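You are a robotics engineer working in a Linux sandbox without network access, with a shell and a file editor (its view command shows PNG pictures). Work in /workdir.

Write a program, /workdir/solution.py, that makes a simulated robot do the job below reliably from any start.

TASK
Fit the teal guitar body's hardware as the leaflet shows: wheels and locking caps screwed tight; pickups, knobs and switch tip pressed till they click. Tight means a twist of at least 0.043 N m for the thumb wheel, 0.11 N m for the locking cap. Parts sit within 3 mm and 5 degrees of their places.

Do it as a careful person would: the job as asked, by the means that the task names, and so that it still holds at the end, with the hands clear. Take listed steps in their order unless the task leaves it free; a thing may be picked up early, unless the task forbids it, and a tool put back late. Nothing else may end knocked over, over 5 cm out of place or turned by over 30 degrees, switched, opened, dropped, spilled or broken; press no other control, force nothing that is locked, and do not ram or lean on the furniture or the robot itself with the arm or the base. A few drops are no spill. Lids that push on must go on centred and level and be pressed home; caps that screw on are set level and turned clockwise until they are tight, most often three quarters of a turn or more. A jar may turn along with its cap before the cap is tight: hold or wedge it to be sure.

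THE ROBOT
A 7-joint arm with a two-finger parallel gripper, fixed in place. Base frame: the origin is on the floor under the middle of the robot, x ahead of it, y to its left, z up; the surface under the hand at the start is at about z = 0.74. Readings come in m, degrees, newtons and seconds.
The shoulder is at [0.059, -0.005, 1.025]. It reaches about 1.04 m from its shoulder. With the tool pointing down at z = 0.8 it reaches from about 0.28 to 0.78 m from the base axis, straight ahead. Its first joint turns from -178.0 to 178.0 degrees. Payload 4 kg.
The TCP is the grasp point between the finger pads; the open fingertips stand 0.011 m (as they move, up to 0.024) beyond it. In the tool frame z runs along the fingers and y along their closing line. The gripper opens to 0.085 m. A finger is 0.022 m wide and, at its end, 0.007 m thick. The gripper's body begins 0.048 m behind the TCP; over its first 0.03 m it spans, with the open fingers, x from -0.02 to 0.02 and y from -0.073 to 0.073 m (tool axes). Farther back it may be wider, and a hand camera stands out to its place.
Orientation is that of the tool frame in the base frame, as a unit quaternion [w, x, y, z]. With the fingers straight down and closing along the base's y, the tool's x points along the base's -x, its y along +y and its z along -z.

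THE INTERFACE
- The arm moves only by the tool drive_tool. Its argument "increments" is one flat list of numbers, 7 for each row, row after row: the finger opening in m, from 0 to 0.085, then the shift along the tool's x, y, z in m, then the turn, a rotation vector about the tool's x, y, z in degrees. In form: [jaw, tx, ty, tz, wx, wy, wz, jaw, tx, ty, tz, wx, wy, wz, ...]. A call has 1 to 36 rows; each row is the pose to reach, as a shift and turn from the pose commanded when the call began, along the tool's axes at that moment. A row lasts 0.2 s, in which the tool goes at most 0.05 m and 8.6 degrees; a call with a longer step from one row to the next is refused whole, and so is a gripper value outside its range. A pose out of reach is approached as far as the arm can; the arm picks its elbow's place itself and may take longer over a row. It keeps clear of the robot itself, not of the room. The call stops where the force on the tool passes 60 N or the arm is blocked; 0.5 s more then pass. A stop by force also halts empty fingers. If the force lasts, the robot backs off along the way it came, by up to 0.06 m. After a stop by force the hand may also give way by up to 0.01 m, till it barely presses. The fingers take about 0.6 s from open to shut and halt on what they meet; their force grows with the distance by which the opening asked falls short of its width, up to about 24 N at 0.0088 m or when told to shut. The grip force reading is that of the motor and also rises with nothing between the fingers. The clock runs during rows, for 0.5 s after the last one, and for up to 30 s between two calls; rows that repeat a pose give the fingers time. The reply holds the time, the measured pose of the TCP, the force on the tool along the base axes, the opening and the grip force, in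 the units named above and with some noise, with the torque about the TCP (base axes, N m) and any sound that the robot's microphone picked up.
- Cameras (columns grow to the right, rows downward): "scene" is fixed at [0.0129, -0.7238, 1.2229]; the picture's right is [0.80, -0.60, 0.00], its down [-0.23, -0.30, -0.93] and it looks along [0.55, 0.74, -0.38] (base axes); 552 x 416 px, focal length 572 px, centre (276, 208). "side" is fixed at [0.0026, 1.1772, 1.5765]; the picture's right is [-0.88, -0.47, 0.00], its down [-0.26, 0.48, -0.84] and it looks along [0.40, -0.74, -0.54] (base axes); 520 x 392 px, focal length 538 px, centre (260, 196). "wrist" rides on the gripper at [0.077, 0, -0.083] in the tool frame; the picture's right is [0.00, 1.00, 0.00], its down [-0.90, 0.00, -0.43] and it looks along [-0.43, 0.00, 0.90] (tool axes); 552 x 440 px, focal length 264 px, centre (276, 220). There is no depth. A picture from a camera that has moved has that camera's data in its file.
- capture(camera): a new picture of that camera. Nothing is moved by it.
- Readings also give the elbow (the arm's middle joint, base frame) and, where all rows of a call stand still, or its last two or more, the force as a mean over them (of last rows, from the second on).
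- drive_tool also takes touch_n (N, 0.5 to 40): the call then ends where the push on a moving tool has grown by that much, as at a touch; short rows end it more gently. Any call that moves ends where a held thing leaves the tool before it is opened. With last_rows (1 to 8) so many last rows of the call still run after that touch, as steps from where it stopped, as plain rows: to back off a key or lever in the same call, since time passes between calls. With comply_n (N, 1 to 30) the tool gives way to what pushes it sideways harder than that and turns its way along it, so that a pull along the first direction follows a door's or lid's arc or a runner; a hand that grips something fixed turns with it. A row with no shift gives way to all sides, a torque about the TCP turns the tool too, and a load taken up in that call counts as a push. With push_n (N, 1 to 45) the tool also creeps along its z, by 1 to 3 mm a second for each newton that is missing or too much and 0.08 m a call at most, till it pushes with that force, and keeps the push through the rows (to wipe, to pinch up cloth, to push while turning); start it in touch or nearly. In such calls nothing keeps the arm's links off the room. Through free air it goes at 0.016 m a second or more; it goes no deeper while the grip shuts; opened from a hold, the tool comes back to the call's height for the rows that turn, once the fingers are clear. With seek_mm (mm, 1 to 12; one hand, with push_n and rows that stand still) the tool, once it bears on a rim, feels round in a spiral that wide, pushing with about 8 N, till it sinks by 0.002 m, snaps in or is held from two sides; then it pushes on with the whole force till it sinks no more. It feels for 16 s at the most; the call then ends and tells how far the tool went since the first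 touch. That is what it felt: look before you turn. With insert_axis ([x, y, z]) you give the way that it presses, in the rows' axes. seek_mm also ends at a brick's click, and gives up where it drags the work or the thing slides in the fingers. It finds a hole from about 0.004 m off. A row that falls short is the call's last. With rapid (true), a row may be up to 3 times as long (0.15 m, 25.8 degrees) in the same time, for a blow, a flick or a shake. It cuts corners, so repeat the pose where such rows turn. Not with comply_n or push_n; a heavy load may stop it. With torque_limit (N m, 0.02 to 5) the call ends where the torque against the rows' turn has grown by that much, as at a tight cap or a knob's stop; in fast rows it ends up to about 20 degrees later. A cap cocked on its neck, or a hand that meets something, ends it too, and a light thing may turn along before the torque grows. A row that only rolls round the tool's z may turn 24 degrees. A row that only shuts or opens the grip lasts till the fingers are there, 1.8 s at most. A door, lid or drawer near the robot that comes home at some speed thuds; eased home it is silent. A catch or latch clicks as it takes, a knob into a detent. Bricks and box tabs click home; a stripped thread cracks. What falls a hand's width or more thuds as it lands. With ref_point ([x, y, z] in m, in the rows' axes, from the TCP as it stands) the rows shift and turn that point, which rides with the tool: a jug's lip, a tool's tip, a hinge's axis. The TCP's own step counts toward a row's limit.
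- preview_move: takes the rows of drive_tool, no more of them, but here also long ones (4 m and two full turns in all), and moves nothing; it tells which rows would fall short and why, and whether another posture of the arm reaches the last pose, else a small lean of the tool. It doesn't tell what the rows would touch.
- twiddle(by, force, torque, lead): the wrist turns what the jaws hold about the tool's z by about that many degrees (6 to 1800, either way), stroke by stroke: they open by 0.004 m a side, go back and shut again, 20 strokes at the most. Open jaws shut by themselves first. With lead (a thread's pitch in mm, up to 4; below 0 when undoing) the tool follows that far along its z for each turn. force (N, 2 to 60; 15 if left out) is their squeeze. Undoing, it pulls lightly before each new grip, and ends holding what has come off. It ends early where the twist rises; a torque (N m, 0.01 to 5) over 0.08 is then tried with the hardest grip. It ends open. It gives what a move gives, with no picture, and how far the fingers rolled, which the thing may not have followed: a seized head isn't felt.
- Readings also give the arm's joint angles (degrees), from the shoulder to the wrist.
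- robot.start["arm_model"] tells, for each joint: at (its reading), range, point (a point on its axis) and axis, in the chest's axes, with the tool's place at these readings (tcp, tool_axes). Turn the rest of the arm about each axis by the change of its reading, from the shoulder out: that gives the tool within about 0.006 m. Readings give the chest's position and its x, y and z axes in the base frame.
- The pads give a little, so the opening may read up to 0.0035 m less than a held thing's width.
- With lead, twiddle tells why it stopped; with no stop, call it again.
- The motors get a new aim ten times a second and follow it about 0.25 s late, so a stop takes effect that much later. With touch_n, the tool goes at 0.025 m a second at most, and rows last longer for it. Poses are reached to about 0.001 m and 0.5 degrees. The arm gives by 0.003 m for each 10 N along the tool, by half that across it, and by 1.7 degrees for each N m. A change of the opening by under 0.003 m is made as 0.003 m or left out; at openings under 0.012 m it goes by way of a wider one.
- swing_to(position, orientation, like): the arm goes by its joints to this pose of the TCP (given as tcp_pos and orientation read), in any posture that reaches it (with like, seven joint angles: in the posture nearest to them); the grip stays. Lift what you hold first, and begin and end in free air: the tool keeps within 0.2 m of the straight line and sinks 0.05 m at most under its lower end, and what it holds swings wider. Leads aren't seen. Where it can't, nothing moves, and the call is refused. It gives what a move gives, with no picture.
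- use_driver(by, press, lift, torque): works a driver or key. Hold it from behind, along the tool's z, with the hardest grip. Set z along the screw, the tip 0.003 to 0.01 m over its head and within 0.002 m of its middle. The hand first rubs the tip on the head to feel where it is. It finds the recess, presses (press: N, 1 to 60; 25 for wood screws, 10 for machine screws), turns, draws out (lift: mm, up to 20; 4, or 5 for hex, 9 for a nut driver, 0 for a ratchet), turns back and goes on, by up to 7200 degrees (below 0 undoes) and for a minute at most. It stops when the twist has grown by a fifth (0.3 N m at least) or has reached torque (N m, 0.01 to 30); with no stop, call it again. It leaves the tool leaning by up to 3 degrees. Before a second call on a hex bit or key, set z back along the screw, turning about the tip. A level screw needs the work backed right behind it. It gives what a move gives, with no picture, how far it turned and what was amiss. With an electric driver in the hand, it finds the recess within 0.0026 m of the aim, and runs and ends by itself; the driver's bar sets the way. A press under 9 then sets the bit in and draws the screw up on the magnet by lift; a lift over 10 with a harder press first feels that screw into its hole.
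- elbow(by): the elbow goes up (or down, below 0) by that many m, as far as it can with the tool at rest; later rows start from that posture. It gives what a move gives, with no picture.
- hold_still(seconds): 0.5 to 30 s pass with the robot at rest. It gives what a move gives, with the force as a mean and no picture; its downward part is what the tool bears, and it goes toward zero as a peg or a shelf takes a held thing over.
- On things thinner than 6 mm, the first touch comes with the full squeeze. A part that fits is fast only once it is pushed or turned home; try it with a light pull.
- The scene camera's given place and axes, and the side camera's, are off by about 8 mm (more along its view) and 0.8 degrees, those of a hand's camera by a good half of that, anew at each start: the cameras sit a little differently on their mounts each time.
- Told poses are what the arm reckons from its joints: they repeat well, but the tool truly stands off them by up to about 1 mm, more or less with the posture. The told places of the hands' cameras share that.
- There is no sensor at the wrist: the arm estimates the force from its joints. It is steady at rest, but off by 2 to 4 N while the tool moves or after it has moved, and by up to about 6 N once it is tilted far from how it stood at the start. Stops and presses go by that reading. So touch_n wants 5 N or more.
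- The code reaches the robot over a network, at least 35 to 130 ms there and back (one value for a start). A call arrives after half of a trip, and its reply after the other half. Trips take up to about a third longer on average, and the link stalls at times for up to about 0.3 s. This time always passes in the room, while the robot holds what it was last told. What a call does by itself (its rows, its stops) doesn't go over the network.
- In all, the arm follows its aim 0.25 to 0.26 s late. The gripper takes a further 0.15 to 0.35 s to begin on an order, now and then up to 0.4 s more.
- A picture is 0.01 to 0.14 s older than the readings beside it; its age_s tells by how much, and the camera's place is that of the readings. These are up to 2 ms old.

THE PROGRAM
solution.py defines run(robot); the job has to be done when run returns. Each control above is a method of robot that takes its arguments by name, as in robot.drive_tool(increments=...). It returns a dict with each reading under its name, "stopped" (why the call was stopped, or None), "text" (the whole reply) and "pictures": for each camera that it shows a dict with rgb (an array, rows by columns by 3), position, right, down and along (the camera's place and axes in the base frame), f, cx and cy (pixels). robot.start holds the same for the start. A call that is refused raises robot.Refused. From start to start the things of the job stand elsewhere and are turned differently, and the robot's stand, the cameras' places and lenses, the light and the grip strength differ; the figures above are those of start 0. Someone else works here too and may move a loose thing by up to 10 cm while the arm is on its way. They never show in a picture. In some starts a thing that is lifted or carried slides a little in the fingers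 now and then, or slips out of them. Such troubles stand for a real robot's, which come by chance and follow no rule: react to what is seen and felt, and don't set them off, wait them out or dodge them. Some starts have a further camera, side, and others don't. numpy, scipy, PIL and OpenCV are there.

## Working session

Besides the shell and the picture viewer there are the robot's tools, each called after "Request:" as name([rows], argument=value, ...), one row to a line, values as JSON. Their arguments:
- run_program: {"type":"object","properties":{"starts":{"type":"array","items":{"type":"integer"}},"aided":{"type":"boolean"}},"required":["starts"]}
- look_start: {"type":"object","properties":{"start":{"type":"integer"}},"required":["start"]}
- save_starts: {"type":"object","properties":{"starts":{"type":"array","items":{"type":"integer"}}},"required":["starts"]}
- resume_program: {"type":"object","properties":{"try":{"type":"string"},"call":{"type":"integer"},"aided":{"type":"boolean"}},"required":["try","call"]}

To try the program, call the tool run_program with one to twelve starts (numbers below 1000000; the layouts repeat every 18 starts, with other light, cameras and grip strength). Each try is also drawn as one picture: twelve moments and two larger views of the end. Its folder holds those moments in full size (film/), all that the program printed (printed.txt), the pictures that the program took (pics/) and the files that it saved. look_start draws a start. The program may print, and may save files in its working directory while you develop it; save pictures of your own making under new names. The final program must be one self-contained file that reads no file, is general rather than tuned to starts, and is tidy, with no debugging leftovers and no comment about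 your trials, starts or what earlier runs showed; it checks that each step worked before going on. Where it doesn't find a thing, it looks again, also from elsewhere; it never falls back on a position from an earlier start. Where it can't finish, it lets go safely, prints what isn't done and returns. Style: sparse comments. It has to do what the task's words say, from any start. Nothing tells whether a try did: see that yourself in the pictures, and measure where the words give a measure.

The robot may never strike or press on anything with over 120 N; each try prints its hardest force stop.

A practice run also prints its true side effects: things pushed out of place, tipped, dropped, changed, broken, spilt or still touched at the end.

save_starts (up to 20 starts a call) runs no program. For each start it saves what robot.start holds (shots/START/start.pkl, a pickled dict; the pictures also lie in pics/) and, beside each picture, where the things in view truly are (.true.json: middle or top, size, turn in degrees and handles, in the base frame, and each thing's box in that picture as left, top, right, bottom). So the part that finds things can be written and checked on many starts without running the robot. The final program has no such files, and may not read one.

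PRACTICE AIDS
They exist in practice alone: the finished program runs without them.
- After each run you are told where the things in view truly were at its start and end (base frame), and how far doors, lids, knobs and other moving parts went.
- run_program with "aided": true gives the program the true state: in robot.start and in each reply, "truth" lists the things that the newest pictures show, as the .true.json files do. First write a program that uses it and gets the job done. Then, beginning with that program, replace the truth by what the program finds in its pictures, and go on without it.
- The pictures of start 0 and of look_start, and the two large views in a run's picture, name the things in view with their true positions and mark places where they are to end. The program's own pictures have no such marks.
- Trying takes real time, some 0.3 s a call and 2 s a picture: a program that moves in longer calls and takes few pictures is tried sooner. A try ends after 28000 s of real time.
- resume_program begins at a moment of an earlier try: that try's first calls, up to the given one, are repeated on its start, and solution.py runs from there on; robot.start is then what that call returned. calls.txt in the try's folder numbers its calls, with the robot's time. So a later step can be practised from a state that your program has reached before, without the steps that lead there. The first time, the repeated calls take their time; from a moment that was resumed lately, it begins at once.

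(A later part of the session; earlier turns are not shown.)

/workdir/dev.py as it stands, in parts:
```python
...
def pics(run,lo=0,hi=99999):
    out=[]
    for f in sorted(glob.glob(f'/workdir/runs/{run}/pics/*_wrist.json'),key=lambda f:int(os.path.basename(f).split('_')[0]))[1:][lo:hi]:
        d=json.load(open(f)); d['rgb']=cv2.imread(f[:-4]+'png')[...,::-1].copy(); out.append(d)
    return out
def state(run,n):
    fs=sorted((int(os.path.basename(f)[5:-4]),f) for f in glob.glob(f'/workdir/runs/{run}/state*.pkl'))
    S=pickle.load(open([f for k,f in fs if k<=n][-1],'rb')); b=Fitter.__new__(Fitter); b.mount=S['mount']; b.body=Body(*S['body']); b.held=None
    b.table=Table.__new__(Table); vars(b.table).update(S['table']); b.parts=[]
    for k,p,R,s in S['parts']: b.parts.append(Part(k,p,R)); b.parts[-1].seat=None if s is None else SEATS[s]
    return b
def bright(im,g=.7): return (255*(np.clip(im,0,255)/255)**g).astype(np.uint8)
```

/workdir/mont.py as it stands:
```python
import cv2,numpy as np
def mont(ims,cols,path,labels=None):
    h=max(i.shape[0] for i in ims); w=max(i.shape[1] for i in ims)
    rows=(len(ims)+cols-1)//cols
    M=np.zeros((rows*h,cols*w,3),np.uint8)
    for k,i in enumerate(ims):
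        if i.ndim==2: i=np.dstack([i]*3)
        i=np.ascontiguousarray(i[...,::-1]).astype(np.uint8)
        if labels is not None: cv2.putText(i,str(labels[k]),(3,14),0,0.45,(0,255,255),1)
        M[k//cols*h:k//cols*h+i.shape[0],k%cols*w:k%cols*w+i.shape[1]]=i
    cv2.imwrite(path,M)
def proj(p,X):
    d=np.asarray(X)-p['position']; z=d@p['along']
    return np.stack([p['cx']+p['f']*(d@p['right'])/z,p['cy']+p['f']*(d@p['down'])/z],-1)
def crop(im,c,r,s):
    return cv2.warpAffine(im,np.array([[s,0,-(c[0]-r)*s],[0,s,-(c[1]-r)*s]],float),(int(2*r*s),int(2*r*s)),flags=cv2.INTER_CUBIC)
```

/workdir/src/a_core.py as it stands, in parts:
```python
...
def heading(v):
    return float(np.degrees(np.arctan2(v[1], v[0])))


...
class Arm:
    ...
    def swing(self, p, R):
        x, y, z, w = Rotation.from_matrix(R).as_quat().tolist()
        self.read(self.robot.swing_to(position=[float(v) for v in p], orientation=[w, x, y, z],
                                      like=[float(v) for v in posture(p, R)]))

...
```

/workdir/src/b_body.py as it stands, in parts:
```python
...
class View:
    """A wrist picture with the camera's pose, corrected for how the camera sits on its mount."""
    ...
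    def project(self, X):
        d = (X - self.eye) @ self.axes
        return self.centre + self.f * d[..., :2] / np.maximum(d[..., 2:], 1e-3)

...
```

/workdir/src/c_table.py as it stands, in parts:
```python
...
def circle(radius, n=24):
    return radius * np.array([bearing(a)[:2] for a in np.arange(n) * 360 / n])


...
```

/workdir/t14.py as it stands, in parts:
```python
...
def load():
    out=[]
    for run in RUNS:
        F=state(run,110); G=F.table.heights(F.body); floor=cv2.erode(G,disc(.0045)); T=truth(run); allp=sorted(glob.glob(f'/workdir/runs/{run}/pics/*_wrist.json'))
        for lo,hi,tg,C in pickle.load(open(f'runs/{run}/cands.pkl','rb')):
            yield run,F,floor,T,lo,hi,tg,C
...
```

```bash
cd /workdir && cat src/f_match.py src/g_grasp.py
```

```text
# ---------------------------------------------------------------- finding a shape in pictures

def contrast(difference, profile):
    return norm(difference / (profile.mean(1, keepdims=True) + 25), axis=-1)


def outline_in(view, shape, p, R, reach):
    """The shape's edge points in a view: which, their weights, and where the picture has edges there."""
    k, weight = shape.visible(p, R, view.eye)
    P = shape.P[k] @ R.T + p
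    q, n = view.normals(P, shape.T[k] @ R.T)
    use = view.shows(P)
    k, weight, q, n = k[use], weight[use], q[use], n[use]
    if not len(k):
        return k, weight, q, n, weight, weight
    return (k, weight, q, n, *view.edges(q, n, reach, contrast))


def refine(views, shape, p, R, reaches=(4, 3, 2, 1.5), stiffness=(200,) * 3 + (3,) * 3):
    """Draws a pose onto the pictures' edges; the stiffness, along the part's axes, holds it back."""
    p0, R0 = p, R
    for reach in reaches:
        seen = [outline_in(view, shape, p, R, reach) for view in views]

        def residuals(x):
            S, out = spin(R0 @ x[3:]) @ R, []
            for view, (k, weight, q, n, offset, strength) in zip(views, seen):
                off = ((view.project(shape.P[k] @ S.T + p + R0 @ x[:3]) - q) * n).sum(1) - offset
                out.append(off * np.sqrt(weight * np.clip(strength / 0.25 - 0.1, 0, 1)))
            return np.concatenate(out)

        prior = np.r_[(p0 - p) @ R0, rotvec(R0 @ R.T) @ R0]
        x, _ = solve(residuals, prior, np.array(stiffness, float), 5, reach / 3)
        p, R = p + R0 @ x[:3], spin(R0 @ x[3:]) @ R
    return p, R


def evidence(views, shape, p, R):
    """How much of the shape's edges the pictures show (0 to 1), and of how many."""
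    found = total = 0.0
    for view in views:
        _, weight, _, _, offset, strength = outline_in(view, shape, p, R, 1.5)
        found += weight @ (np.clip(strength / 0.12 - 0.25, 0, 1) * np.exp(-(offset / 1.1) ** 2))
        total += weight.sum()
    return found / max(total, 12 * len(views) + 8), total


class Patch:
    """Edge maps of the pictures, laid on a level plane around a place."""
    STEP, HALF, BINS = 1.3 * MM, 100, 8

    def __init__(self, views, target, ground):
        self.views, self.ground = views, ground
        self.middle = np.r_[target[:2], ground + 0.015]
        s = self.STEP * np.arange(-self.HALF, self.HALF + 0.1, 0.5)
        plane = self.middle + np.stack([*np.meshgrid(s, s, indexing="ij"), np.zeros((len(s),) * 2)], -1)
        self.maps = []
        for view in views:
            q = view.project(plane)
            gx, gy = np.gradient(cv2.GaussianBlur(np.log(view.sample(q) + 25), (0, 0), 0.8), axis=(0, 1))
            xx, yy, xy = (gx * gx).sum(-1), (gy * gy).sum(-1), (gx * gy).sum(-1)
            size, angle = np.sqrt(xx + yy), np.arctan2(2 * xy, xx - yy) / 2
            size = size / (size + 0.06) * np.minimum(size / (1.6 * cv2.blur(size, (9, 9)) + 0.01), 1)
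            maps = np.array([cv2.GaussianBlur(cv2.dilate(size * np.cos(angle - a) ** 8, np.ones((3, 3))), (0, 0), 1.3)
                             for a in np.arange(self.BINS) * np.pi / self.BINS], np.float32)
            self.maps.append(np.where(view.clear(q), maps - 0.5 * maps.mean(0), 0.08)[:, ::2, ::2].copy())

    def scan(self, shape, poses, radius, count):
        """The best few of some poses, each shifted to where it fits best."""
        r, pad = int(radius / self.STEP), 7
        windows = [sliding_window_view(m, (2 * (r + pad) + 1,) * 2, (1, 2)) for m in self.maps]
        lifts, found = MM * np.arange(-9, 10, 3), []
        for p, R in poses:
            score, total = np.zeros((len(lifts), 2 * r + 1, 2 * r + 1), np.float32), 0
            for view, window in zip(self.views, windows):
                k, weight = (a[::1 + len(shape.P) // 300] for a in shape.visible(p, R, view.eye))
                ray, T = shape.P[k] @ R.T + p - view.eye, shape.T[k] @ R.T
                flat = view.eye + ray * (self.middle[2] - view.eye[2]) / ray[:, 2:] - self.middle
                i, j = np.round(flat[:, :2] / self.STEP).astype(int).T + self.HALF - r - pad
                T = T - ray * T[:, 2:] / ray[:, 2:]
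                b = np.round(np.arctan2(T[:, 0], -T[:, 1]) / np.pi * self.BINS).astype(int) % self.BINS
                edge = window.shape[1] - 1
                votes = np.tensordot(weight.astype(np.float32), window[b, i.clip(0, edge), j.clip(0, edge)], 1)
                total += weight.sum()
                slope = (p - view.eye)[:2] / (view.eye - p)[2] / self.STEP
                for n, (i, j) in enumerate(pad + np.round(lifts[:, None] * slope).astype(int).clip(-pad, pad)):
                    score[n] += votes[i:i + 2 * r + 1, j:j + 2 * r + 1]
            n, i, j = np.unravel_index(score.argmax(), score.shape)
            found.append((score.max() / total ** 0.75, p + ((i - r) * self.STEP, (j - r) * self.STEP, lifts[n]), R))
        best = []
        for _, p, R in sorted(found, key=lambda f: -f[0]):
            if len(best) < count and all(norm(p - q) > 0.008 or R[:, 2] @ S[:, 2] < 0.93 for q, S in best):
                best.append((p, R))
        return best

    def search(self, shape):
        """Likely poses of a shape that covers the place."""
        resting = [(np.r_[self.middle[:2], self.ground - (shape.hull @ R[2]).min()], R) for R in shape.attitudes()]
        poses = self.scan(shape, resting, 0.9 * shape.reach + 0.008, 5)
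        if not shape.round:
            rough = poses[:1] + [(p, R) for p, R in poses if norm(p - poses[0][0]) > 0.015][:1]
            poses = [pose for p, R in rough
                     for pose in self.scan(shape, [(p, S) for S in shape.attitudes(R)], 0.012, 4)]
        poses = [refine(self.views, shape, p, R) for p, R in poses]
        return poses + [refine(self.views, shape, p, R * (-1, 1, -1), (2, 1.5)) for p, R in poses[:2]]


def has_colour(views, shape, p, R, colour):
    tones = []
    for view in views:
        k, eye = shape.visible(p, R, view.eye)[0], unit((view.eye - p) @ R)
        k = k[(k < shape.painted) & ~shape.smooth[k]]
        P = np.vstack([(shape.P[k] - 0.002 * other[k])[(face[k] @ eye > 0.3) & (face[k] @ R[2] > 0.4)]
                       for face, other in ((shape.A, shape.B), (shape.B, shape.A))])
        q = view.project(P @ R.T + p)
        if view.clear(q).any():
            rgb = view.sample(q[view.clear(q)]) + 3
            around = np.median(view.sample(view.project(p + lifted(circle(shape.reach + 0.015)))).max(1))
            tones.append(np.median([np.log(rgb[:, 0] / rgb[:, 2]), rgb.max(1) / around], axis=1))
    return bool(tones) and all(low < v < high for v, (low, high) in zip(np.median(tones, axis=0), colour))


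def underside(views, shape, p, R):
    """How much the lower end looks like the underside; about 1 if it cannot be told.

    Caps and the switch tip have their bore there, the others the wider mouth of a through hole.
    """
    bores, radius = ((0.041, -0.041), 0.0032) if shape is TAILPIECE else ((0,), 0.0025)
    blind, seen = shape in (CAP, TIP), [(0.25, 1.0)]
    radii = np.linspace(0.02, 0.26, 13) * shape.width if blind else np.linspace(0.6, 1.8, 13) * radius
    spots = lifted(np.vstack([circle(r) for r in radii]))
    for view, y in product(views, bores):
        middle = p + R @ (0, y, -shape.height / 2)
        facing = -unit(view.eye - middle) @ R[:, 2]
        if facing > (0.25 if blind else 0.4) and view.shows(middle[None] - 0.002 * R[:, 2])[0]:
            tone = np.log(view.sample(view.project(middle + spots @ R.T)).sum(1) + 30)
            if blind:
                slope = (spots + UP) @ np.linalg.lstsq(spots + UP, tone, rcond=None)[0]
                seen.append((facing, np.std(tone - slope) / 0.1))
            else:
                tone = tone.reshape(13, -1)
                dark = np.median(np.median(tone[-3:], axis=0) - tone, axis=1)
                if dark[:3].mean() > 0.2:
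                    seen.append((facing, dark[4:8].mean() / dark[:3].mean() / 0.33))
    facing, look = np.array(seen).T
    return np.average(look, weights=facing ** 5)


def recognise(views, target, ground, heights, known):
    """The parts that lie at a place, apart from those known already."""
    patch, options = Patch(views, target, float(read_map(ground, target))), []
    floor, roof = cv2.erode(ground, disc(0.0045)), cv2.dilate(heights, disc(0.0045))
    for view in views:
        view.scene = floor
    for shape in (WHEEL, CAP, KNOB, TIP, BRIDGE, TAILPIECE, PICKUP):
        for p, R in patch.search(shape):
            share, total = evidence(views, shape, p, R)
            corners = shape.hull @ R.T + p
            if (corners[:, 2] - read_map(floor, corners)).min() < -0.004:
                continue
            share *= min(total / (22 * len(views)), 1)
            share -= 0.12 * ((corners[:, 2] - read_map(roof, corners)).min() > 0.004)
            if share > shape.sure - 0.08:
                options += [((share - 0.3) * total, Part(kind, p, R, share)) for kind, (form, colour, _) in KINDS.items()
                            if form is shape and has_colour(views, shape, p, R, colour)]
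    found = []
    for _, part in sorted(options, key=lambda option: -option[0]):
        if all(other.distance(part.p) > 0.002 and part.distance(other.p) > 0.002 for other in known + found):
            found.append(part)
    for part in found:
        if part.shape in (CAP, TIP, WHEEL, TAILPIECE):
            flipped = part.R * (-1, 1, -1)
            if underside(views, part.shape, part.p, flipped) > underside(views, part.shape, part.p, part.R):
                part.place(*refine(views, part.shape, part.p, flipped, (2, 1.5)))
    return found
# ---------------------------------------------------------------- grasps

def stance(shape, S):
    """How to hold the tool to set down a part that sits in it as S, and how far from upright that leaves it."""
    axis = S[:, 2]
    if shape.round and abs(axis[1]) > 0.5:
        return tool_axes(0), 110
    if shape.round or axis[2] < -0.5:
        pitch = heading([-axis[2], axis[0]])
        spare = 0.45 * heading([shape.height, shape.width]) if shape.round else 3
        for rest in (0, 90, 180):
            wanted = pitch - rest * np.sign(pitch)
            tilt = np.clip(wanted, -36, 50)
            if abs(wanted - tilt) <= spare or rest == 180:
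                return tool_axes(0, tilt), rest + 2 * abs(wanted - tilt)
    tilt = wrap(heading(S[::2, 1]), 180)
    if abs(tilt) > 12:
        return tool_axes(0, tilt), 100
    # A bar on its side is rolled on its edge until it leans towards its underside.
    R = max((turn([1, 0, 0], roll) @ tool_axes(0, tilt) for roll in (-47, 47)), key=lambda R: (R @ axis)[2])
    return R, 20 if abs(axis[1]) > 0.5 else 90


def sides(part):
    """Closing lines in the part's frame, each with the part's width and the lines that the pads may bear on."""
    shape, (X, Y, _) = part.shape, np.eye(3)
    line, span = shape.grip[:, None] * UP, np.linspace(-0.4, 0.4, 12)[:, None] * shape.width
    if shape.round:
        level = heading(part.R[2]) + 90
        ways = [(bearing(level + a), shape.width, [line]) for a in range(0, 180, 15)]
        ways.append((UP, shape.height, [span * bearing(level + 90)]))
    else:
        thickness, places = shape.flats
        ways = [(X, shape.width, [line + y * Y for y in (0, 0.02, -0.02)]),
                (UP, thickness, [span * X + y * Y + (thickness - shape.height) / 2 * UP for y in places])]
    if shape is PICKUP and part.tilt < 45:
        ways.append((Y, 0.068, [line]))
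    return [(sign * across, width, lines) for across, width, lines in ways for sign in (1, -1)]


def attitudes(part):
    """Tool attitudes for gripping: as the part would sit in the jaws, as approached, and the misfit's cost."""
    for across, width, lines in sides(part):
        closing = part.R @ across
        incline = np.degrees(np.arcsin(np.clip(closing[2], -1, 1)))
        if abs(incline) > 50:
            continue
        down = unit(closing[2] * closing - UP)
        square = np.column_stack([np.cross(closing, down), closing, down])
        eased = np.clip(incline, -25, 25)
        misfits = [(0, 0)] + [(eased, 0)] * int(abs(eased) > 4)
        if not part.shape.round and width < 0.05:
            misfits += [(eased, skew) for skew in (-50, -25, 25, 50)]
        for tilt in (0, 10, 20, 28, 36, 43, 50, -10, -20, -28, -36):
            aligned = square @ turn([0, 1, 0], tilt)
            for roll, skew in misfits:
                R = turn(UP, skew) @ turn(square[:, 0], roll) @ aligned
                if angle_between(R[:, 2], -UP) < 52:
                    opening = (width + 0.022 * np.sin(np.radians(abs(skew)))) / np.cos(np.radians(skew))
                    opening += part.shape.height * np.sin(np.radians(abs(roll)))
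                    yield aligned, R, width, opening, lines, abs(tilt) / 40 + abs(roll) / 20 + abs(skew) / 8


class Grasp:
    """A tool pose and opening; offset and axes tell how the part then sits in the tool frame."""

    def __init__(self, p, R, jaw, width, offset, axes, straight):
        self.p, self.R, self.jaw, self.width = p, R, jaw, width
        self.offset, self.axes, self.straight = offset, axes, straight


def plan_grasp(part, heights, tried=()):
    """The best grasp: from straight above if the part stands upright, else one that can stand it up."""
    shape, options = part.shape, []
    spots = MM * np.array([(x, 0, -back) for x in (0, 4, -4, 8, -8, 12, -12) for back in (-3, -2, -1, 1, 3, 5, 7, 9, 11, 13)])
    for aligned, R, width, opening, lines, cost in attitudes(part):
        joints = posture(part.p - 0.02 * R[:, 2], R)
        if joints is None:
            continue
        S, tip = aligned.T @ part.R, tip_length(width)
        cost += abs(joints[6]) / 200 + 3 * sum(np.trace(R.T @ T) > 2.8 for T in tried)
        if part.upright and S[2, 2] < -0.999 and R[2, 2] < -0.999 and opening == width == shape.width:
            offset = (tip + shape.grip[0]) * UP
            options.append((cost, part.p - R @ offset, R, opening, width, offset, S, True))
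        T, left = stance(shape, S)
        cost += 4 + left / 12 + 6 * (left > 60 and left > part.tilt - 30)
        corners = np.array([(-0.011, 0, tip), (0.011, 0, tip)])
        for line in lines:
            contact = spots[:, None] + (line - line.mean(0)) @ S.T
            inset = np.minimum(0.011 - np.abs(contact[..., 0]), -contact[..., 2])
            held = np.clip(inset / 0.002, 0, 1).mean(1) * norm(line[-1] - line[0])
            offsets = spots + tip * UP - S @ line.mean(0)
            below = shape.grip[0] - ((corners - offsets[:, None]) @ S[:, 2]).min(1)
            below *= left < 60 and S[2, 2] < -0.3
            flaws = np.maximum(0.007 - held, 0) / 0.002 + np.maximum(below - 0.002, 0) / 0.003
            flaws += np.abs(spots[:, 0]) / 0.012 + abs(line[0, 1]) / 0.02 * (not shape.round)
            if abs(T[2, 1]) > 0.3:
                # The edge that it is rolled on has to reach the table before the lower finger does.
                finger = (corners @ T[2]).min() - (width / 2 + 0.008) * abs(T[2, 1])
                flaws += np.maximum(offsets @ T[2] + (shape.hull @ (T @ S)[2]).min() - finger, 0) / 0.0003
            good = (held > 0.002) & (below < (0.008 if part.tilt > 60 else 0.001))
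            p = part.p + part.R @ line.mean(0) - (spots + tip * UP) @ R.T
            options += [(cost + flaws[k], p[k], R, opening, width, offsets[k], S, False) for k in np.flatnonzero(good)]
    rooms = [(0, 0.014, 0.0045), (0.7, 0.012, 0.003), (2, 0.008, 0.0015), (4, 0.006, 0)]
    maps, hands = [cv2.dilate(heights, disc(room[2])) for room in rooms], {}
    for _, k, n in sorted((option[0] + room[0], k, n) for k, option in enumerate(options)
                          for n, room in enumerate(rooms)):
        _, p, R, opening, width, offset, S, straight = options[k]
        jaw = round(min(opening + rooms[n][1], 0.085), 3)
        if (jaw, width) not in hands:
            hands[jaw, width] = [np.concatenate(pair) for pair in zip(hand_points(jaw), hand_points(width))]
        if clearance(maps[n], p, R, hands[jaw, width]) > 0.0003 and posture(p, R) and posture(p + 0.04 * UP, R):
            return Grasp(p, R, jaw, width, offset, S, straight)
    return None


def can_stand_up(spot, top, heights):
    """Whether the hand can come in aslant, from its top, for a round part that lies at a spot."""
    hand, p = hand_points(0.035), spot + 0.03 * UP + 0.015 * top
    return all(any(posture(p, R) and clearance(heights, p, R, hand) > 0
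                   for R in (tool_axes(heading(-top) + swerve, 43), tool_axes(heading(top) + swerve, -36)))
               for swerve in (0, -20, 20))


def plan_rest(shape, grasp, heights, busy, near):
    """A tool pose that sets the held part down on a free, level place from which it is easily taken again."""
    ledge = cv2.morphologyEx(heights, cv2.MORPH_GRADIENT, np.ones((3, 3))) > MM
    room = cv2.distanceTransform((~(busy | ledge)).astype(np.uint8), cv2.DIST_L2, 3) * CELL
    spots = np.dstack([GRID, heights])[::6, ::6].reshape(-1, 3)
    radius = norm((spots - SHOULDER)[:, :2], axis=1)
    spots = spots[(radius > 0.36) & (radius < 0.66) & (read_map(room, spots) > 0.012)]
    cost = 4 * norm((spots - near)[:, :2], axis=1) + 60 * np.maximum(spots[:, 2] - TABLE - BOARD, 0)
    T, options = stance(shape, grasp.axes)[0], []
    S = T @ grasp.axes
    corners, lying = shape.hull @ S.T, shape.round and abs(S[2, 2]) < 0.7
    for yaw in range(-180, 180, 20):
        outline = np.vstack([corners, corners / 2])[:, :2] @ turn(UP, yaw)[:2, :2].T
        gap = read_map(room, spots[:, None, :2] + outline).min(1)
        swerve = np.abs(wrap(yaw - np.degrees(np.arctan2(spots[:, 1], spots[:, 0])))) / 200
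        options += [(c, yaw, k) for k, c in enumerate(cost + swerve - np.minimum(gap, 0.035) / 0.012)
                    if gap[k] > 0.006]
    wide, hand, upright = cv2.dilate(heights, disc(0.006)), hand_points(grasp.width + 0.014), hand_points(0.05)
    for _, yaw, k in sorted(options):
        R = turn(UP, yaw) @ T
        p = spots[k] - corners[:, 2].min() * UP - R @ grasp.offset
        if (posture(p, R) and posture(p + 0.06 * UP, R)
                and clearance(wide, p, R, hand) > min(clearance(0 * wide[:2, :2], p - spots[k], R, hand), 0) - MM
                and clearance(wide, spots[k] + 0.05 * UP, tool_axes(azimuth(p)), upright) > 0
                and (not lying or can_stand_up(spots[k], bearing(yaw + heading(S[:, 2])), wide))):
            return p, R
    return None
```

```bash
cd /workdir && cat src/h_work.py src/c_table.py; cat dev.py ds.py t12.py
```

```text
# ---------------------------------------------------------------- looking and travelling

class Bench:
    """What is known of the work place, and how to get about in it."""

    def __init__(self, robot):
        self.robot, self.arm = robot, Arm(robot)
        self.mount = np.zeros(6)
        self.body = self.table = self.held = self.grasp = None
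        self.parts, self.empty, self.surveys, self.measured = [], [], 0, False

    def heights(self, without=None):
        heights = self.table.heights(self.body)
        for part in self.parts:
            if part is not without and part is not self.held:
                part.stamp(heights)
        return heights

    def travel(self, p, R):
        """Goes to a pose, keeping just above whatever lies on the way."""
        arm, (points, margins) = self.arm, hand_points(self.arm.jaw if self.held is None else self.arm.width)
        heights, gap = np.maximum(self.heights(), TABLE + 0.055), 0.012
        if self.held:
            load = self.held.shape.P @ self.grasp.axes.T + self.grasp.offset
            points, margins = np.vstack([points, load]), np.r_[margins, np.zeros(len(load))]
            heights, gap = np.maximum(self.heights(), TABLE + BODY_HEIGHT), 0.008
        heights, start = cv2.dilate(heights, disc(0.012)), (arm.aim_p, arm.aim_R)
        ends = np.array([start[0], p]) - SHOULDER
        stops = np.linspace(*[(heading(e), norm(e[:2]), e[2]) for e in ends],
                            2 + int(abs(heading(ends[0]) - heading(ends[1])) / 35))
        routes = []
        for limit in (None, 0.6, 0.45):
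            via = [(SHOULDER + bearing(b) * np.clip(r, 0.36, limit or 0.7) + z * UP, tool_axes(b)) for b, r, z in stops]
            poses = [start] + arm.path([*(via if limit else via[1:-1]), (p, R)], 0.02)
            need = np.array([q[2] + max(gap - clearance(heights, q, S, (points, margins)), 0) for q, S in poses])
            apart = np.abs(np.arange(len(poses))[:, None] - np.arange(len(poses)))
            z = (need - 0.015 * np.maximum(apart - 1, 0)).max(1)
            poses = [(np.r_[q[:2], height], S) for (q, S), height in zip(poses, z)]
            misses = sum(posture(q, S) is None for q, S in poses[1:])
            routes.append((misses + z.max() / 0.05 + len(poses) / 10, len(routes), poses))
        poses = min(routes)[2]
        step = 0.02 if self.held else 0.04
        self.go(arm.path([poses[0], *poses[1::1 if self.held else 2], poses[-1], (p, R)], step))

    def go(self, poses):
        self.arm.drive(poses)
        if self.arm.stopped:
            raise Trouble(self.arm.stopped.split(";")[0])

    def shot(self):
        self.arm.move()
        return View(self.arm.picture(), self.mount)

    def rise(self):
        """Lifts the empty hand, and brings the arm back to its usual posture."""
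        arm = self.arm
        arm.move(np.r_[arm.aim_p[:2], max(arm.aim_p[2], 1.0)], jaw=0.085)
        side = np.clip(azimuth(arm.p), -50, 50)
        try:
            arm.swing(SHOULDER + 0.38 * bearing(side), tool_axes(side))
        except self.robot.Refused:
            arm.move(SHOULDER + 0.38 * bearing(side), tool_axes(side))

    def map_table(self):
        """Looks over the whole table, each time from other places."""
        arm, views = self.arm, []
        self.rise()
        shift, self.surveys = (0, 7, -7, 3, -3)[self.surveys % 5], self.surveys + 1
        sweep = np.linspace(55, -55, 6) * np.sign(azimuth(arm.p) or 1)
        for k, (radius, tilt) in enumerate(((0.38, 10), (0.53, 20), (0.66, 33))):
            for side in sweep * (-1) ** k + shift:
                arm.move(*camera_pose(SHOULDER + radius * bearing(side) + 0.085 * UP, side, tilt))
                views.append(self.shot())
        arm.move(SHOULDER + 0.45 * bearing(side), tool_axes(side))
        body = find_body(views)
        if body is None or body.fit(views, (12, 8, 5, 3, 2), self.mount.copy()) < 0.4:
            raise Trouble("the guitar body was not found")
        self.table = Table(views, body)
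        if not self.measured or norm(body.p - self.body.p) > 0.004 or np.trace(body.R.T @ self.body.R) < 2.999:
            self.body, self.measured = body, False
            self.calibrate()

    def calibrate(self):
        """Measures the body and the camera's mount together, from all round."""
        for part in self.parts:
            if part.seat:
                part.place(*part.seat.pose(self.body))
        middle, views = self.body.p - (0.02, 0, 0), []
        heights, hand = self.heights(), hand_points(0.085)
        for yaw, tilt, z in ((-115, 0, 0.18), (-90, 30, 0.12), (-40, 0, 0.18), (0, 0, 0.08),
                             (40, 0, 0.18), (90, 30, 0.12), (115, 0, 0.18)):
            p, R = middle + z * UP, tool_axes(azimuth(middle) + yaw, tilt)
            if posture(p, R) and clearance(heights, p, R, hand) > 0.015:
                self.travel(p, R)
                views.append(self.shot())
        mount = self.mount.copy()
        if len(views) < 3 or not self.measure_body(views, (12, 8, 5, 3, 2, 2), mount):
            raise Trouble("the guitar body could not be measured")
        self.mount, self.measured = mount, True

    def measure_body(self, views, reaches, mount=None):
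        scene = np.zeros(GRID.shape[:2], np.float32)
        for part in self.parts:
            part.stamp(scene)
        for view in views:
            view.scene = cv2.dilate(scene, disc(0.003))
        body = Body(self.body.p, self.body.R)
        if body.fit(views, reaches, mount) < 0.4:
            return False
        self.body = body
        return True

    def close_ups(self, target, size=0.03, twist=0):
        poses = viewpoints(target, self.heights(), size, twist)
        poses.sort(key=lambda pose: wrap(heading(pose[1][:, 0]) - azimuth(target)))
        if wrap(heading(self.arm.R[:, 0]) - azimuth(self.arm.p)) > 0:
            poses.reverse()
        views = []
        for p, R in poses:
            self.arm.jaw = 0.085
            self.travel(p, R)
            views.append(self.shot())
        return views

    def look_at(self, target, lenience=0.0):
        """Adds the parts that lie at a place to those known; in doubt it looks from more sides."""
        views, known = [], len(self.parts)
        for twist in (0, 45):
            views += self.close_ups(target, twist=twist)
            again, ground = len(views) < 3, self.table.heights(self.body)
            for part in recognise(views, target, ground, self.heights(), self.parts) if len(views) > 1 else []:
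                margin = part.score - part.shape.sure
                if not twist and (len(views) < 3 or margin < 0.08 or not part.upright):
                    target, again = target if again else part.p, True
                elif margin > -lenience * self.lacks(part.kind):
                    if part.upright:
                        part.level()
                    self.parts.append(part)
            if not again:
                break
        return self.parts[known:]

    def lacks(self, kind):
        return sum(part.kind == kind for part in self.parts) < KINDS[kind][2]

    def loose(self, kind):
        return [part for part in self.parts if part.kind == kind and not part.seat]

    def search(self, done=lambda: True, near=None):
        """Maps the table and looks closely at what stands out, until a condition holds."""
        for patience in (6, 8, 14, 40):
            before, thorough = self.table, patience == 40
            if thorough:
                self.empty = []
            try:
                self.map_table()
                for blob in self.table.blobs(before, near):
                    if done() or not patience:
                        break
                    if (all(part.distance(blob) > (-0.003 if thorough else 0.008) for part in self.parts)
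                            and all(norm(blob - place) > 0.012 for place in self.empty)):
                        self.empty.append(blob)
                        if self.look_at(blob, 0.05 * thorough):
                            self.empty.pop()
                        else:
                            patience -= 1
            except Trouble:
                continue
            if done():
                return
        if not self.measured:
            raise Unfinished("the guitar body was not found")
# ---------------------------------------------------------------- the table

BOARD = 9 * MM
# What stands up from the body: x, y, radius and height in mm.
STANDING = [(-48, 37, 5, 20), (-48, -37, 5, 20), (-96, 41, 8, 24), (-96, -41, 8, 24),
            (-38, -90, 6, 11), (-70, -130, 6, 11), (-100, -87, 6, 11), (-134, -121, 6, 11),
            (*SWITCH, 7, 18)]


def disc(radius):
    size = 2 * int(round(radius / CELL)) + 1
    return cv2.getStructuringElement(cv2.MORPH_ELLIPSE, (size, size))


def grown(mask, radius):
    return cv2.dilate(mask.astype(np.uint8), disc(radius)) > 0


def opened(mask, radius):
    return grown(~grown(~mask, radius), radius)


def circle(radius, n=24):
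    return radius * np.array([bearing(a)[:2] for a in np.arange(n) * 360 / n])


def read_map(grid, P):
    i = np.clip(np.round(to_cells(P)).astype(int), 0, np.array(grid.shape) - 1)
    return grid[i[..., 0], i[..., 1]]


def median_of(layers):
    """The median over layers in which NaN marks what was not seen."""
    layers = np.sort(layers, axis=0)
    n = np.isfinite(layers).sum(0, keepdims=True)
    middle = np.take_along_axis(layers, (n - 1) // 2, 0) + np.take_along_axis(layers, n // 2, 0)
    return np.nan_to_num(middle[0] / 2)


def mosaic(views):
    """The log colours of the table from above, with the pictures' exposures evened out."""
    layers = [from_above(view, TABLE + BOARD) for view in views]
    layers = np.array([np.where(valid[..., None], np.log(image + 2), np.nan) for image, valid in layers])
    for _ in range(6):
        few = layers[:, ::8, ::8]
        layers -= np.nanmedian(few - median_of(few), axis=(1, 2), keepdims=True)
    return cv2.blur(median_of(layers), (3, 3))


def stroke(angle, length, thickness=1):
    half = int(length / 2 / CELL)
    end = np.round(half * bearing(angle)[1::-1]).astype(int)
    return cv2.line(np.zeros((2 * half + 1,) * 2, np.uint8), tuple(half - end), tuple(half + end), 1, thickness)


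class Table:
    """A map of the bare table, the boards and the leaflet, and of what stands out from them."""

    def __init__(self, views, body):
        colour = mosaic(views)
        on_body = fill(np.zeros(colour.shape[:2], np.uint8), body.world(OUTLINE), 1) > 0
        colour -= self.lighting(colour, on_body)
        light, warmth = colour.mean(-1), colour[..., 0] - colour[..., 2]
        labels, _ = ndimage.label(opened((np.abs(warmth) < 0.1) & (np.abs(light) < 0.2), 0.006))
        self.bare = np.isin(labels, labels[grown(on_body, 0.08)]) & (labels > 0)
        hull = cv2.convexHull(GRID[self.bare].astype(np.float32))[:, 0]
        self.top = grown(fill(np.zeros(light.shape, np.uint8), hull, 1), 0.004)
        self.ground = np.full(light.shape, TABLE, np.float32)
        self.clutter = (grown(on_body, 0.012) & grown(~on_body, 0.008) | grown(~self.top, 0.008)).astype(np.uint8)
        self.add_boards((warmth > 0.3) & (colour[..., 0] > -0.1) & ~grown(on_body, 0.005))
        self.add_leaflet(light, GRID[..., 0] > body.p[0] + 0.1)
        for x, y, radius, _ in STANDING:
            fill(self.clutter, body.at(x, y)[:2] + circle((radius + 9) * MM), 1)
        for cavity in (*CAVITIES, NECK_POCKET):
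            self.clutter |= grown(fill(np.zeros_like(self.clutter), body.world(cavity), 1), 0.008)
        self.level = np.where(on_body, body.p[2] + 0.005, TABLE + 0.011)
        self.odd = self.oddness(views) * self.top

    @staticmethod
    def lighting(colour, on_body):
        """The bare table's colour as a smooth surface, grown outwards from around the body."""
        x, y = np.moveaxis(GRID - GRID[on_body].mean(0), -1, 0)
        terms = np.stack([x ** 0, x, y, x * x, x * y, y * y], -1).astype(np.float32)
        distance = cv2.distanceTransform((~on_body).astype(np.uint8), cv2.DIST_L2, 3) * CELL
        plain = (distance > 0.03) & (np.abs(colour[..., 0] - colour[..., 2]) < 0.2) & (colour[..., 1] > 1)
        smooth = np.median(colour[plain & (distance < 0.07) & (x > -0.1)], axis=0)
        for reach in (0.1, 0.15, 0.2, 0.3, 0.4, 0.6):
            use = plain & (distance < reach) & (np.abs(colour - smooth).max(-1) < 0.13)
            A = terms[use][::7]
            smooth = terms @ np.linalg.solve(A.T @ A + np.diag([0, 1, 1, 1, 1, 1]), A.T @ colour[use][::7])
        return smooth

    def add_boards(self, wood):
        """Two boards hold hardware; any other wood belongs to another job."""
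        def slab(angle, margin):
            corners = rectangle(0, 0, 270 + margin, 140 + margin) @ turn(UP, angle)[:2, :2].T / CELL + 130
            return cv2.fillPoly(np.zeros((261, 261), np.float32),
                                [np.round(16 * corners[:, ::-1]).astype(np.int32)], 1.0, shift=4)

        angles = range(-20, 21)
        scores = np.array([cv2.filter2D(wood.astype(np.float32), -1, 4 * slab(a, -1) - 3 * slab(a, 30),
                                        borderType=cv2.BORDER_CONSTANT) / slab(a, 0).sum() for a in angles])
        for _ in range(2):
            k, i, j = np.unravel_index(scores.argmax(), scores.shape)
            if scores[k, i, j] > 0.5:
                corners = GRID[i, j] + rectangle(0, 0, 270, 140) @ turn(UP, angles[k])[:2, :2].T
                fill(self.ground, corners, TABLE + BOARD)
                for corner in corners:
                    fill(self.clutter, corner + circle(0.013), 1)
                scores[:, norm(GRID - GRID[i, j], axis=-1) < 0.14] = 0
        other = opened(~opened(~wood | (self.ground > TABLE + MM), 0.009), 0.035)
        self.ground[grown(other, 0.008)] = TABLE + BOARD
        self.clutter[grown(other, 0.018)] = 1

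    def add_leaflet(self, light, beyond):
        """The leaflet leans back from a line that has bare table before it and paper behind."""
        foot = (np.roll(light, -4, 0) > np.roll(light, 7, 0) + 0.13) & np.roll(self.bare, 9, 0) & beyond
        foot = (foot & (np.roll(self.ground, -9, 0) <= TABLE + MM)).astype(np.float32)
        scores = {angle: cv2.filter2D(foot, -1, stroke(angle + 90, 0.42, 3).astype(np.float32),
                                      borderType=cv2.BORDER_CONSTANT) for angle in range(-40, 41, 2)}
        angle = max(scores, key=lambda a: scores[a].max())
        middle = GRID[scores[angle] > 0.97 * scores[angle].max()].mean(0)
        depth, across, _ = np.moveaxis((GRID - middle) @ turn(UP, angle)[:2], -1, 0)
        under = (np.abs(across) < 0.22) & (depth > -0.002) & (depth < 0.25)
        self.ground[under] = TABLE + np.clip(2 * depth[under] + 0.02, 0, 0.275)
        self.top &= ~((np.abs(across) < 0.225 + 0.4 * depth) & (depth > -0.008))

    def oddness(self, views):
        layers = []
        for view in views:
            plain = cv2.medianBlur(view.image.astype(np.uint8), 31).astype(np.float32)
            odd = np.minimum(np.abs(np.log((view.image + 20) / (plain + 20))).max(-1), 0.4)
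            q = view.project(np.dstack([GRID, self.level]))
            layers.append(cv2.GaussianBlur(np.where(view.clear(q), view.sample(q, odd), np.nan), (9, 9), 2.2))
        odd = median_of(layers)
        lines = [cv2.morphologyEx(odd, cv2.MORPH_OPEN, stroke(angle + lean, 0.125))
                 for angle in (0, 90) for lean in range(-8, 9, 2)]
        return odd - 0.7 * np.max(lines, axis=0)

    def heights(self, body):
        """The height of everything but the hardware."""
        heights = fill(self.ground.copy(), body.world(OUTLINE), body.p[2])
        for cavity in (*CAVITIES, NECK_POCKET):
            fill(heights, body.world(cavity), body.p[2] - 0.018)
        for x, y, radius, height in STANDING:
            fill(heights, body.at(x, y)[:2] + circle(radius * MM), body.p[2] + height * MM)
        return heights

    def blobs(self, before=None, near=None):
        """Places where a part may lie, the likeliest first: what is new since an earlier map, and near a place."""
        peaks = (self.odd > 0.04) & (self.odd == cv2.dilate(self.odd, disc(0.015)))
        peaks &= norm(GRID - SHOULDER[:2], axis=-1) < 0.97
        worth = self.odd * np.where(self.clutter, 0.25, 1)
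        if before is not None:
            worth = worth + 3 * np.maximum(self.odd - cv2.dilate(before.odd, disc(0.003)) - 0.02, 0)
        worth = worth * np.where(grown(~self.top, 0.02), 0.2, 1)
        if near is not None:
            worth = worth / (1 + (norm(GRID - near[:2], axis=-1) / 0.15) ** 2)
        return np.dstack([GRID, self.level])[peaks][np.argsort(-worth[peaks])]
import pickle,glob,time,sys
from mont import mont,crop
exec('\n\n'.join(open(f).read() for f in sorted(glob.glob('/workdir/src/*.py'))))
def data(s): return pickle.load(open(glob.glob(f'/workdir/runs/00[56]_start{s}/data.pkl')[0],'rb'))
import json,os
def pics(run,lo=0,hi=99999):
    out=[]
    for f in sorted(glob.glob(f'/workdir/runs/{run}/pics/*_wrist.json'),key=lambda f:int(os.path.basename(f).split('_')[0]))[1:][lo:hi]:
        d=json.load(open(f)); d['rgb']=cv2.imread(f[:-4]+'png')[...,::-1].copy(); out.append(d)
    return out
def state(run,n):
    fs=sorted((int(os.path.basename(f)[5:-4]),f) for f in glob.glob(f'/workdir/runs/{run}/state*.pkl'))
    S=pickle.load(open([f for k,f in fs if k<=n][-1],'rb')); b=Fitter.__new__(Fitter); b.mount=S['mount']; b.body=Body(*S['body']); b.held=None
    b.table=Table.__new__(Table); vars(b.table).update(S['table']); b.parts=[]
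    for k,p,R,s in S['parts']: b.parts.append(Part(k,p,R)); b.parts[-1].seat=None if s is None else SEATS[s]
    return b
def bright(im,g=.7): return (255*(np.clip(im,0,255)/255)**g).astype(np.uint8)
from dev import *
import re
cv2.setNumThreads(1)
SHP={'thumb wheel':'WHEEL','locking cap':'CAP','saddle bridge':'BRIDGE','stop tailpiece':'TAILPIECE','guitar pickup':'PICKUP','volume knob':'KNOB','tone knob':'KNOB','switch tip':'TIP'}
def truth(run):
    s=int(run.split('start')[1])%18; T=[]
    for f in glob.glob(f'/workdir/shots/{s}/pics/*.true.json'):
        for t in json.load(open(f))['things']:
            if t['name'] in SHP and all(norm(np.array(t['centre'])-u['centre'])>.002 for u in T): T.append(t)
    return T
def looks(run,upto=' fit '):
    L=[]; lines=open(f'/workdir/runs/{run}/log.txt').read().split('\n')
    for i,l in enumerate(lines):
        if upto and upto in l: break
        m=re.match(r' *c(\d+) p(\d+) look_at (\[[^]]*\])',l)
        if m:
            nx=[int(re.search(r'c\d+ p(\d+)',x).group(1)) for x in lines[i+1:i+12] if re.search(r'c\d+ p(\d+)',x)]
            if nx and 1<nx[0]-int(m.group(2))<11: L.append((int(m.group(1)),int(m.group(2)),nx[0],np.array(eval(m.group(3))),l))
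    return L
if __name__=='__main__':
  for run in sys.argv[1:]:
    F=state(run,110); G=F.table.heights(F.body); floor=cv2.erode(G,disc(.0045)); out=[]
    for c,lo,hi,tg,l in looks(run)[:45]:
        vs=[View(q,F.mount) for q in pics(run,lo,min(hi,lo+5))]; P=Patch(vs,tg,float(read_map(G,tg)))
        for v in vs: v.scene=floor
        out.append((lo,min(hi,lo+5),tg,{n:P.search(globals()[n]) for n in set(SHP.values())}))
    pickle.dump(out,open(f'runs/{run}/cands.pkl','wb')); print(run,len(out),flush=True)
from dev import *
def draw(v,sh,p,R,r,s,g=1):
    c=v.project(p); im=np.ascontiguousarray((255*(np.clip(crop(v.image,c,r,s),0,255)/255)**g).astype(np.uint8))
    k,w,q,n,off,st=outline_in(v,sh,p,R,1.5)
    for a,o,t in zip((q-c+r)*s,off,st): cv2.circle(im,tuple((a*8).astype(int)),8,(0,200,0) if abs(o)<.8 and t>.08 else (255,0,0),-1,shift=3)
    return im
def best(vs,tg,sh,F):
    G=F.table.heights(F.body); P=Patch(vs,np.array(tg),float(read_map(G,np.array(tg))))
    H=P.search(sh); E=[evidence(vs,sh,*h) for h in H]; k=np.argmax([(e-.3)*n for e,n in E]); return H[k],E[k]
if __name__=='__main__':
    run='014_start48'; F=state(run,100); ims=[]
    for lo,tg,sh,r in ((352,(.564,-.239,.751),TAILPIECE,65),(51,(.687,-.227,.751),PICKUP,80)):
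        vs=[View(q,F.mount) for q in pics(run,lo,lo+4)]
        (p,R),e=best(vs,tg,sh,F); print(p,angle_between(R[:,2],UP),e,[round(evidence([v],sh,p,R)[0],2) for v in vs])
        ims+=[crop(v.image,v.project(p),r,160/r).clip(0,255) for v in vs]+[draw(v,sh,p,R,r,160/r) for v in vs]
    mont(ims,4,'v/a.png')
```

```bash
cd /workdir && export OMP_NUM_THREADS=1 OPENBLAS_NUM_THREADS=1 && cat > t30.py <<'E'
from dev import *
from t12 import draw
run='017_start121'
F=state(run,385)
ims=[]
for k in (105,106,107,108,109,114):
    v=View(pics(run,k,k+1)[0],F.mount); p=np.array([.4922,.4896,.746])
    ims.append(bright(crop(v.image,v.project(p),110,2)))
for k in (163,164,165,166,167,172):
    v=View(pics(run,k,k+1)[0],F.mount); p=np.array([.637,.316,.7547])
    ims.append(bright(crop(v.image,v.project(p),110,2)))
mont(ims,4,'v/a.png')
for q in F.parts: print(q.kind,q.p.round(4),round(q.tilt), round(heading(q.R[:,1])))
E
python3 t30.py; ls runs/017_start121; grep -n "" runs/017_start121/calls.txt | sed -n 383,392p
```

```text
volume knob [ 0.4898 -0.385   0.7465] 0 93
volume knob [ 0.5849 -0.4392  0.7464] 0 94
locking cap [ 0.6424 -0.2911  0.7552] 0 120
tone knob [0.4958 0.4584 0.7465] 0 91
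saddle bridge [0.4487 0.4296 0.7463] 88 176
locking cap [ 0.4686 -0.324   0.7553] 0 -18
tone knob [0.5611 0.3973 0.7553] 0 96
switch tip [ 0.6258 -0.2523  0.7547] 87 -141
cream pickup [ 0.7959 -0.2457  0.7549] 0 -166
black pickup [0.5291 0.3089 0.7645] 0 90
stop tailpiece [ 0.5235 -0.1905  0.7489] 90 178
thumb wheel [0.633  0.0791 0.7876] 0 0
thumb wheel [0.5585 0.0792 0.7874] 0 0
calls.txt
film
film.png
log.txt
pics
printed.txt
solution.py
state258.pkl
state297.pkl
state358.pkl
state78.pkl
383:383 770.5 s capture
384:384 777.0 s drive_tool
385:385 777.8 s drive_tool
386:386 777.9 s capture
387:387 778.7 s drive_tool
388:388 780.6 s drive_tool
389:389 781.6 s drive_tool
390:390 783.9 s drive_tool
391:391 784.7 s drive_tool
392:392 784.8 s capture
```

View /workdir/v/a.png

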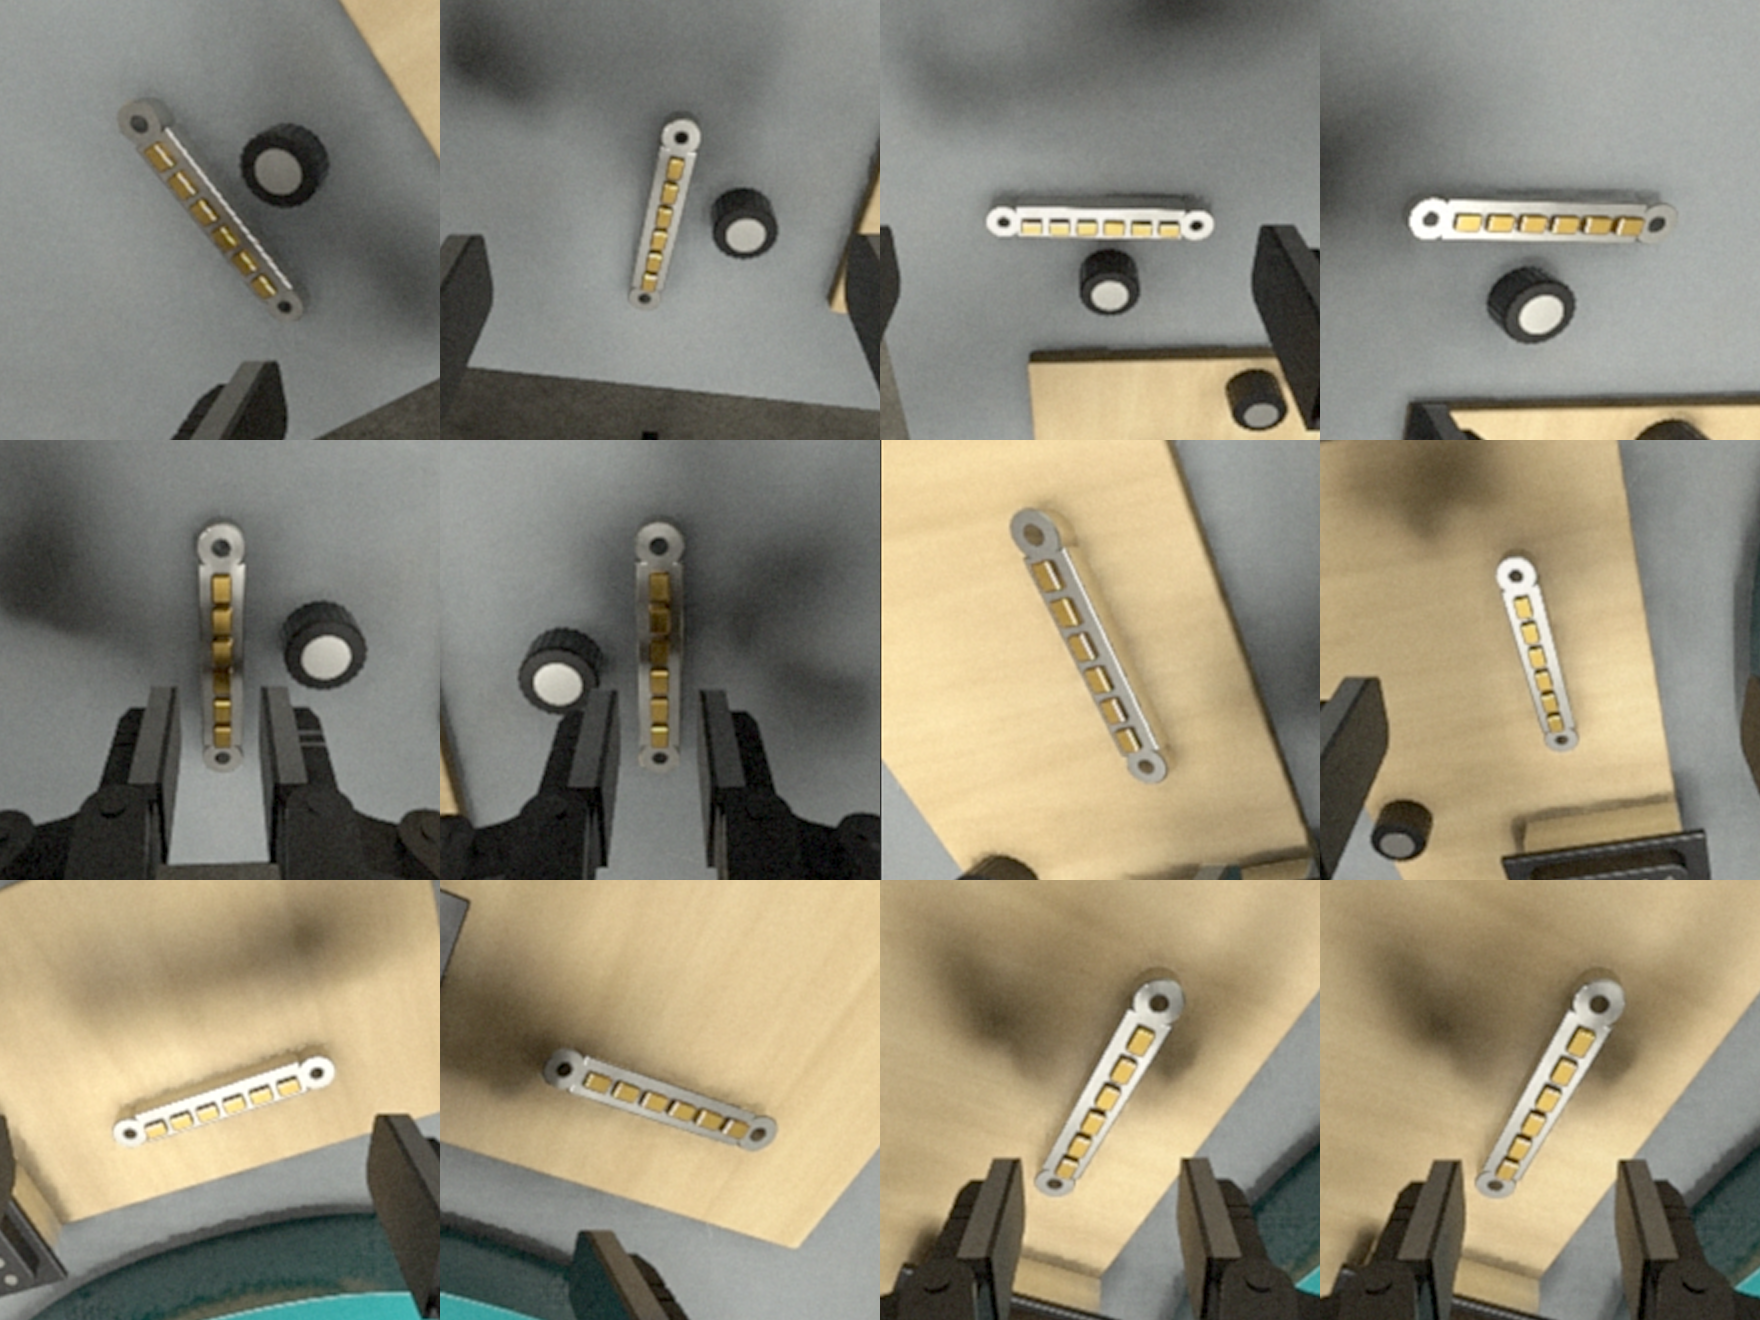

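```bash
cd /workdir && export OMP_NUM_THREADS=1 OPENBLAS_NUM_THREADS=1 && cat > t31.py <<'E'
from dev import *
run='017_start121'
ims=[]
for k,c in ((109,(240,290)),(167,(222,290)),(165,(150,330))):
    v=pics(run,k,k+1)[0]['rgb'].astype(np.float32)
    im=np.ascontiguousarray(bright(crop(v,np.array(c,float),55,6),.5))
    for a in range(0,111,10):
        cv2.putText(im,str(c[0]-55+a),(a*6,12),0,.4,(255,0,0)); cv2.putText(im,str(c[1]-55+a),(0,a*6+4),0,.4,(255,0,0))
        for b in range(0,111,10): cv2.circle(im,(a*6,b*6),1,(0,255,0),-1)
    ims.append(im)
im=cv2.imread('start0/pics/000_scene.png')[...,::-1]
d=json.load(open('start0/pics/000_scene.json')); print(d)
P=np.array([0.4837,-0.2467,1.041])-d['position']; z=P@d['along']; c=np.array([d['cx']+d['f']*(P@d['right'])/z,d['cy']+d['f']*(P@d['down'])/z]); print(c,z)
ims.append(bright(crop(im.astype(np.float32),c,55,6),.5))
mont(ims,2,'v/a.png')
E
python3 t31.py
```

```text
{'position': [0.0129, -0.7238, 1.2229], 'right': [0.8029, -0.5961, 0.0], 'down': [-0.2256, -0.3039, -0.9256], 'along': [0.5517, 0.7432, -0.3785], 'f': 571.5, 'cx': 276.0, 'cy': 208.0, 'age_s': 0.113}
[354.3052779  138.70383513] 0.68317023
```

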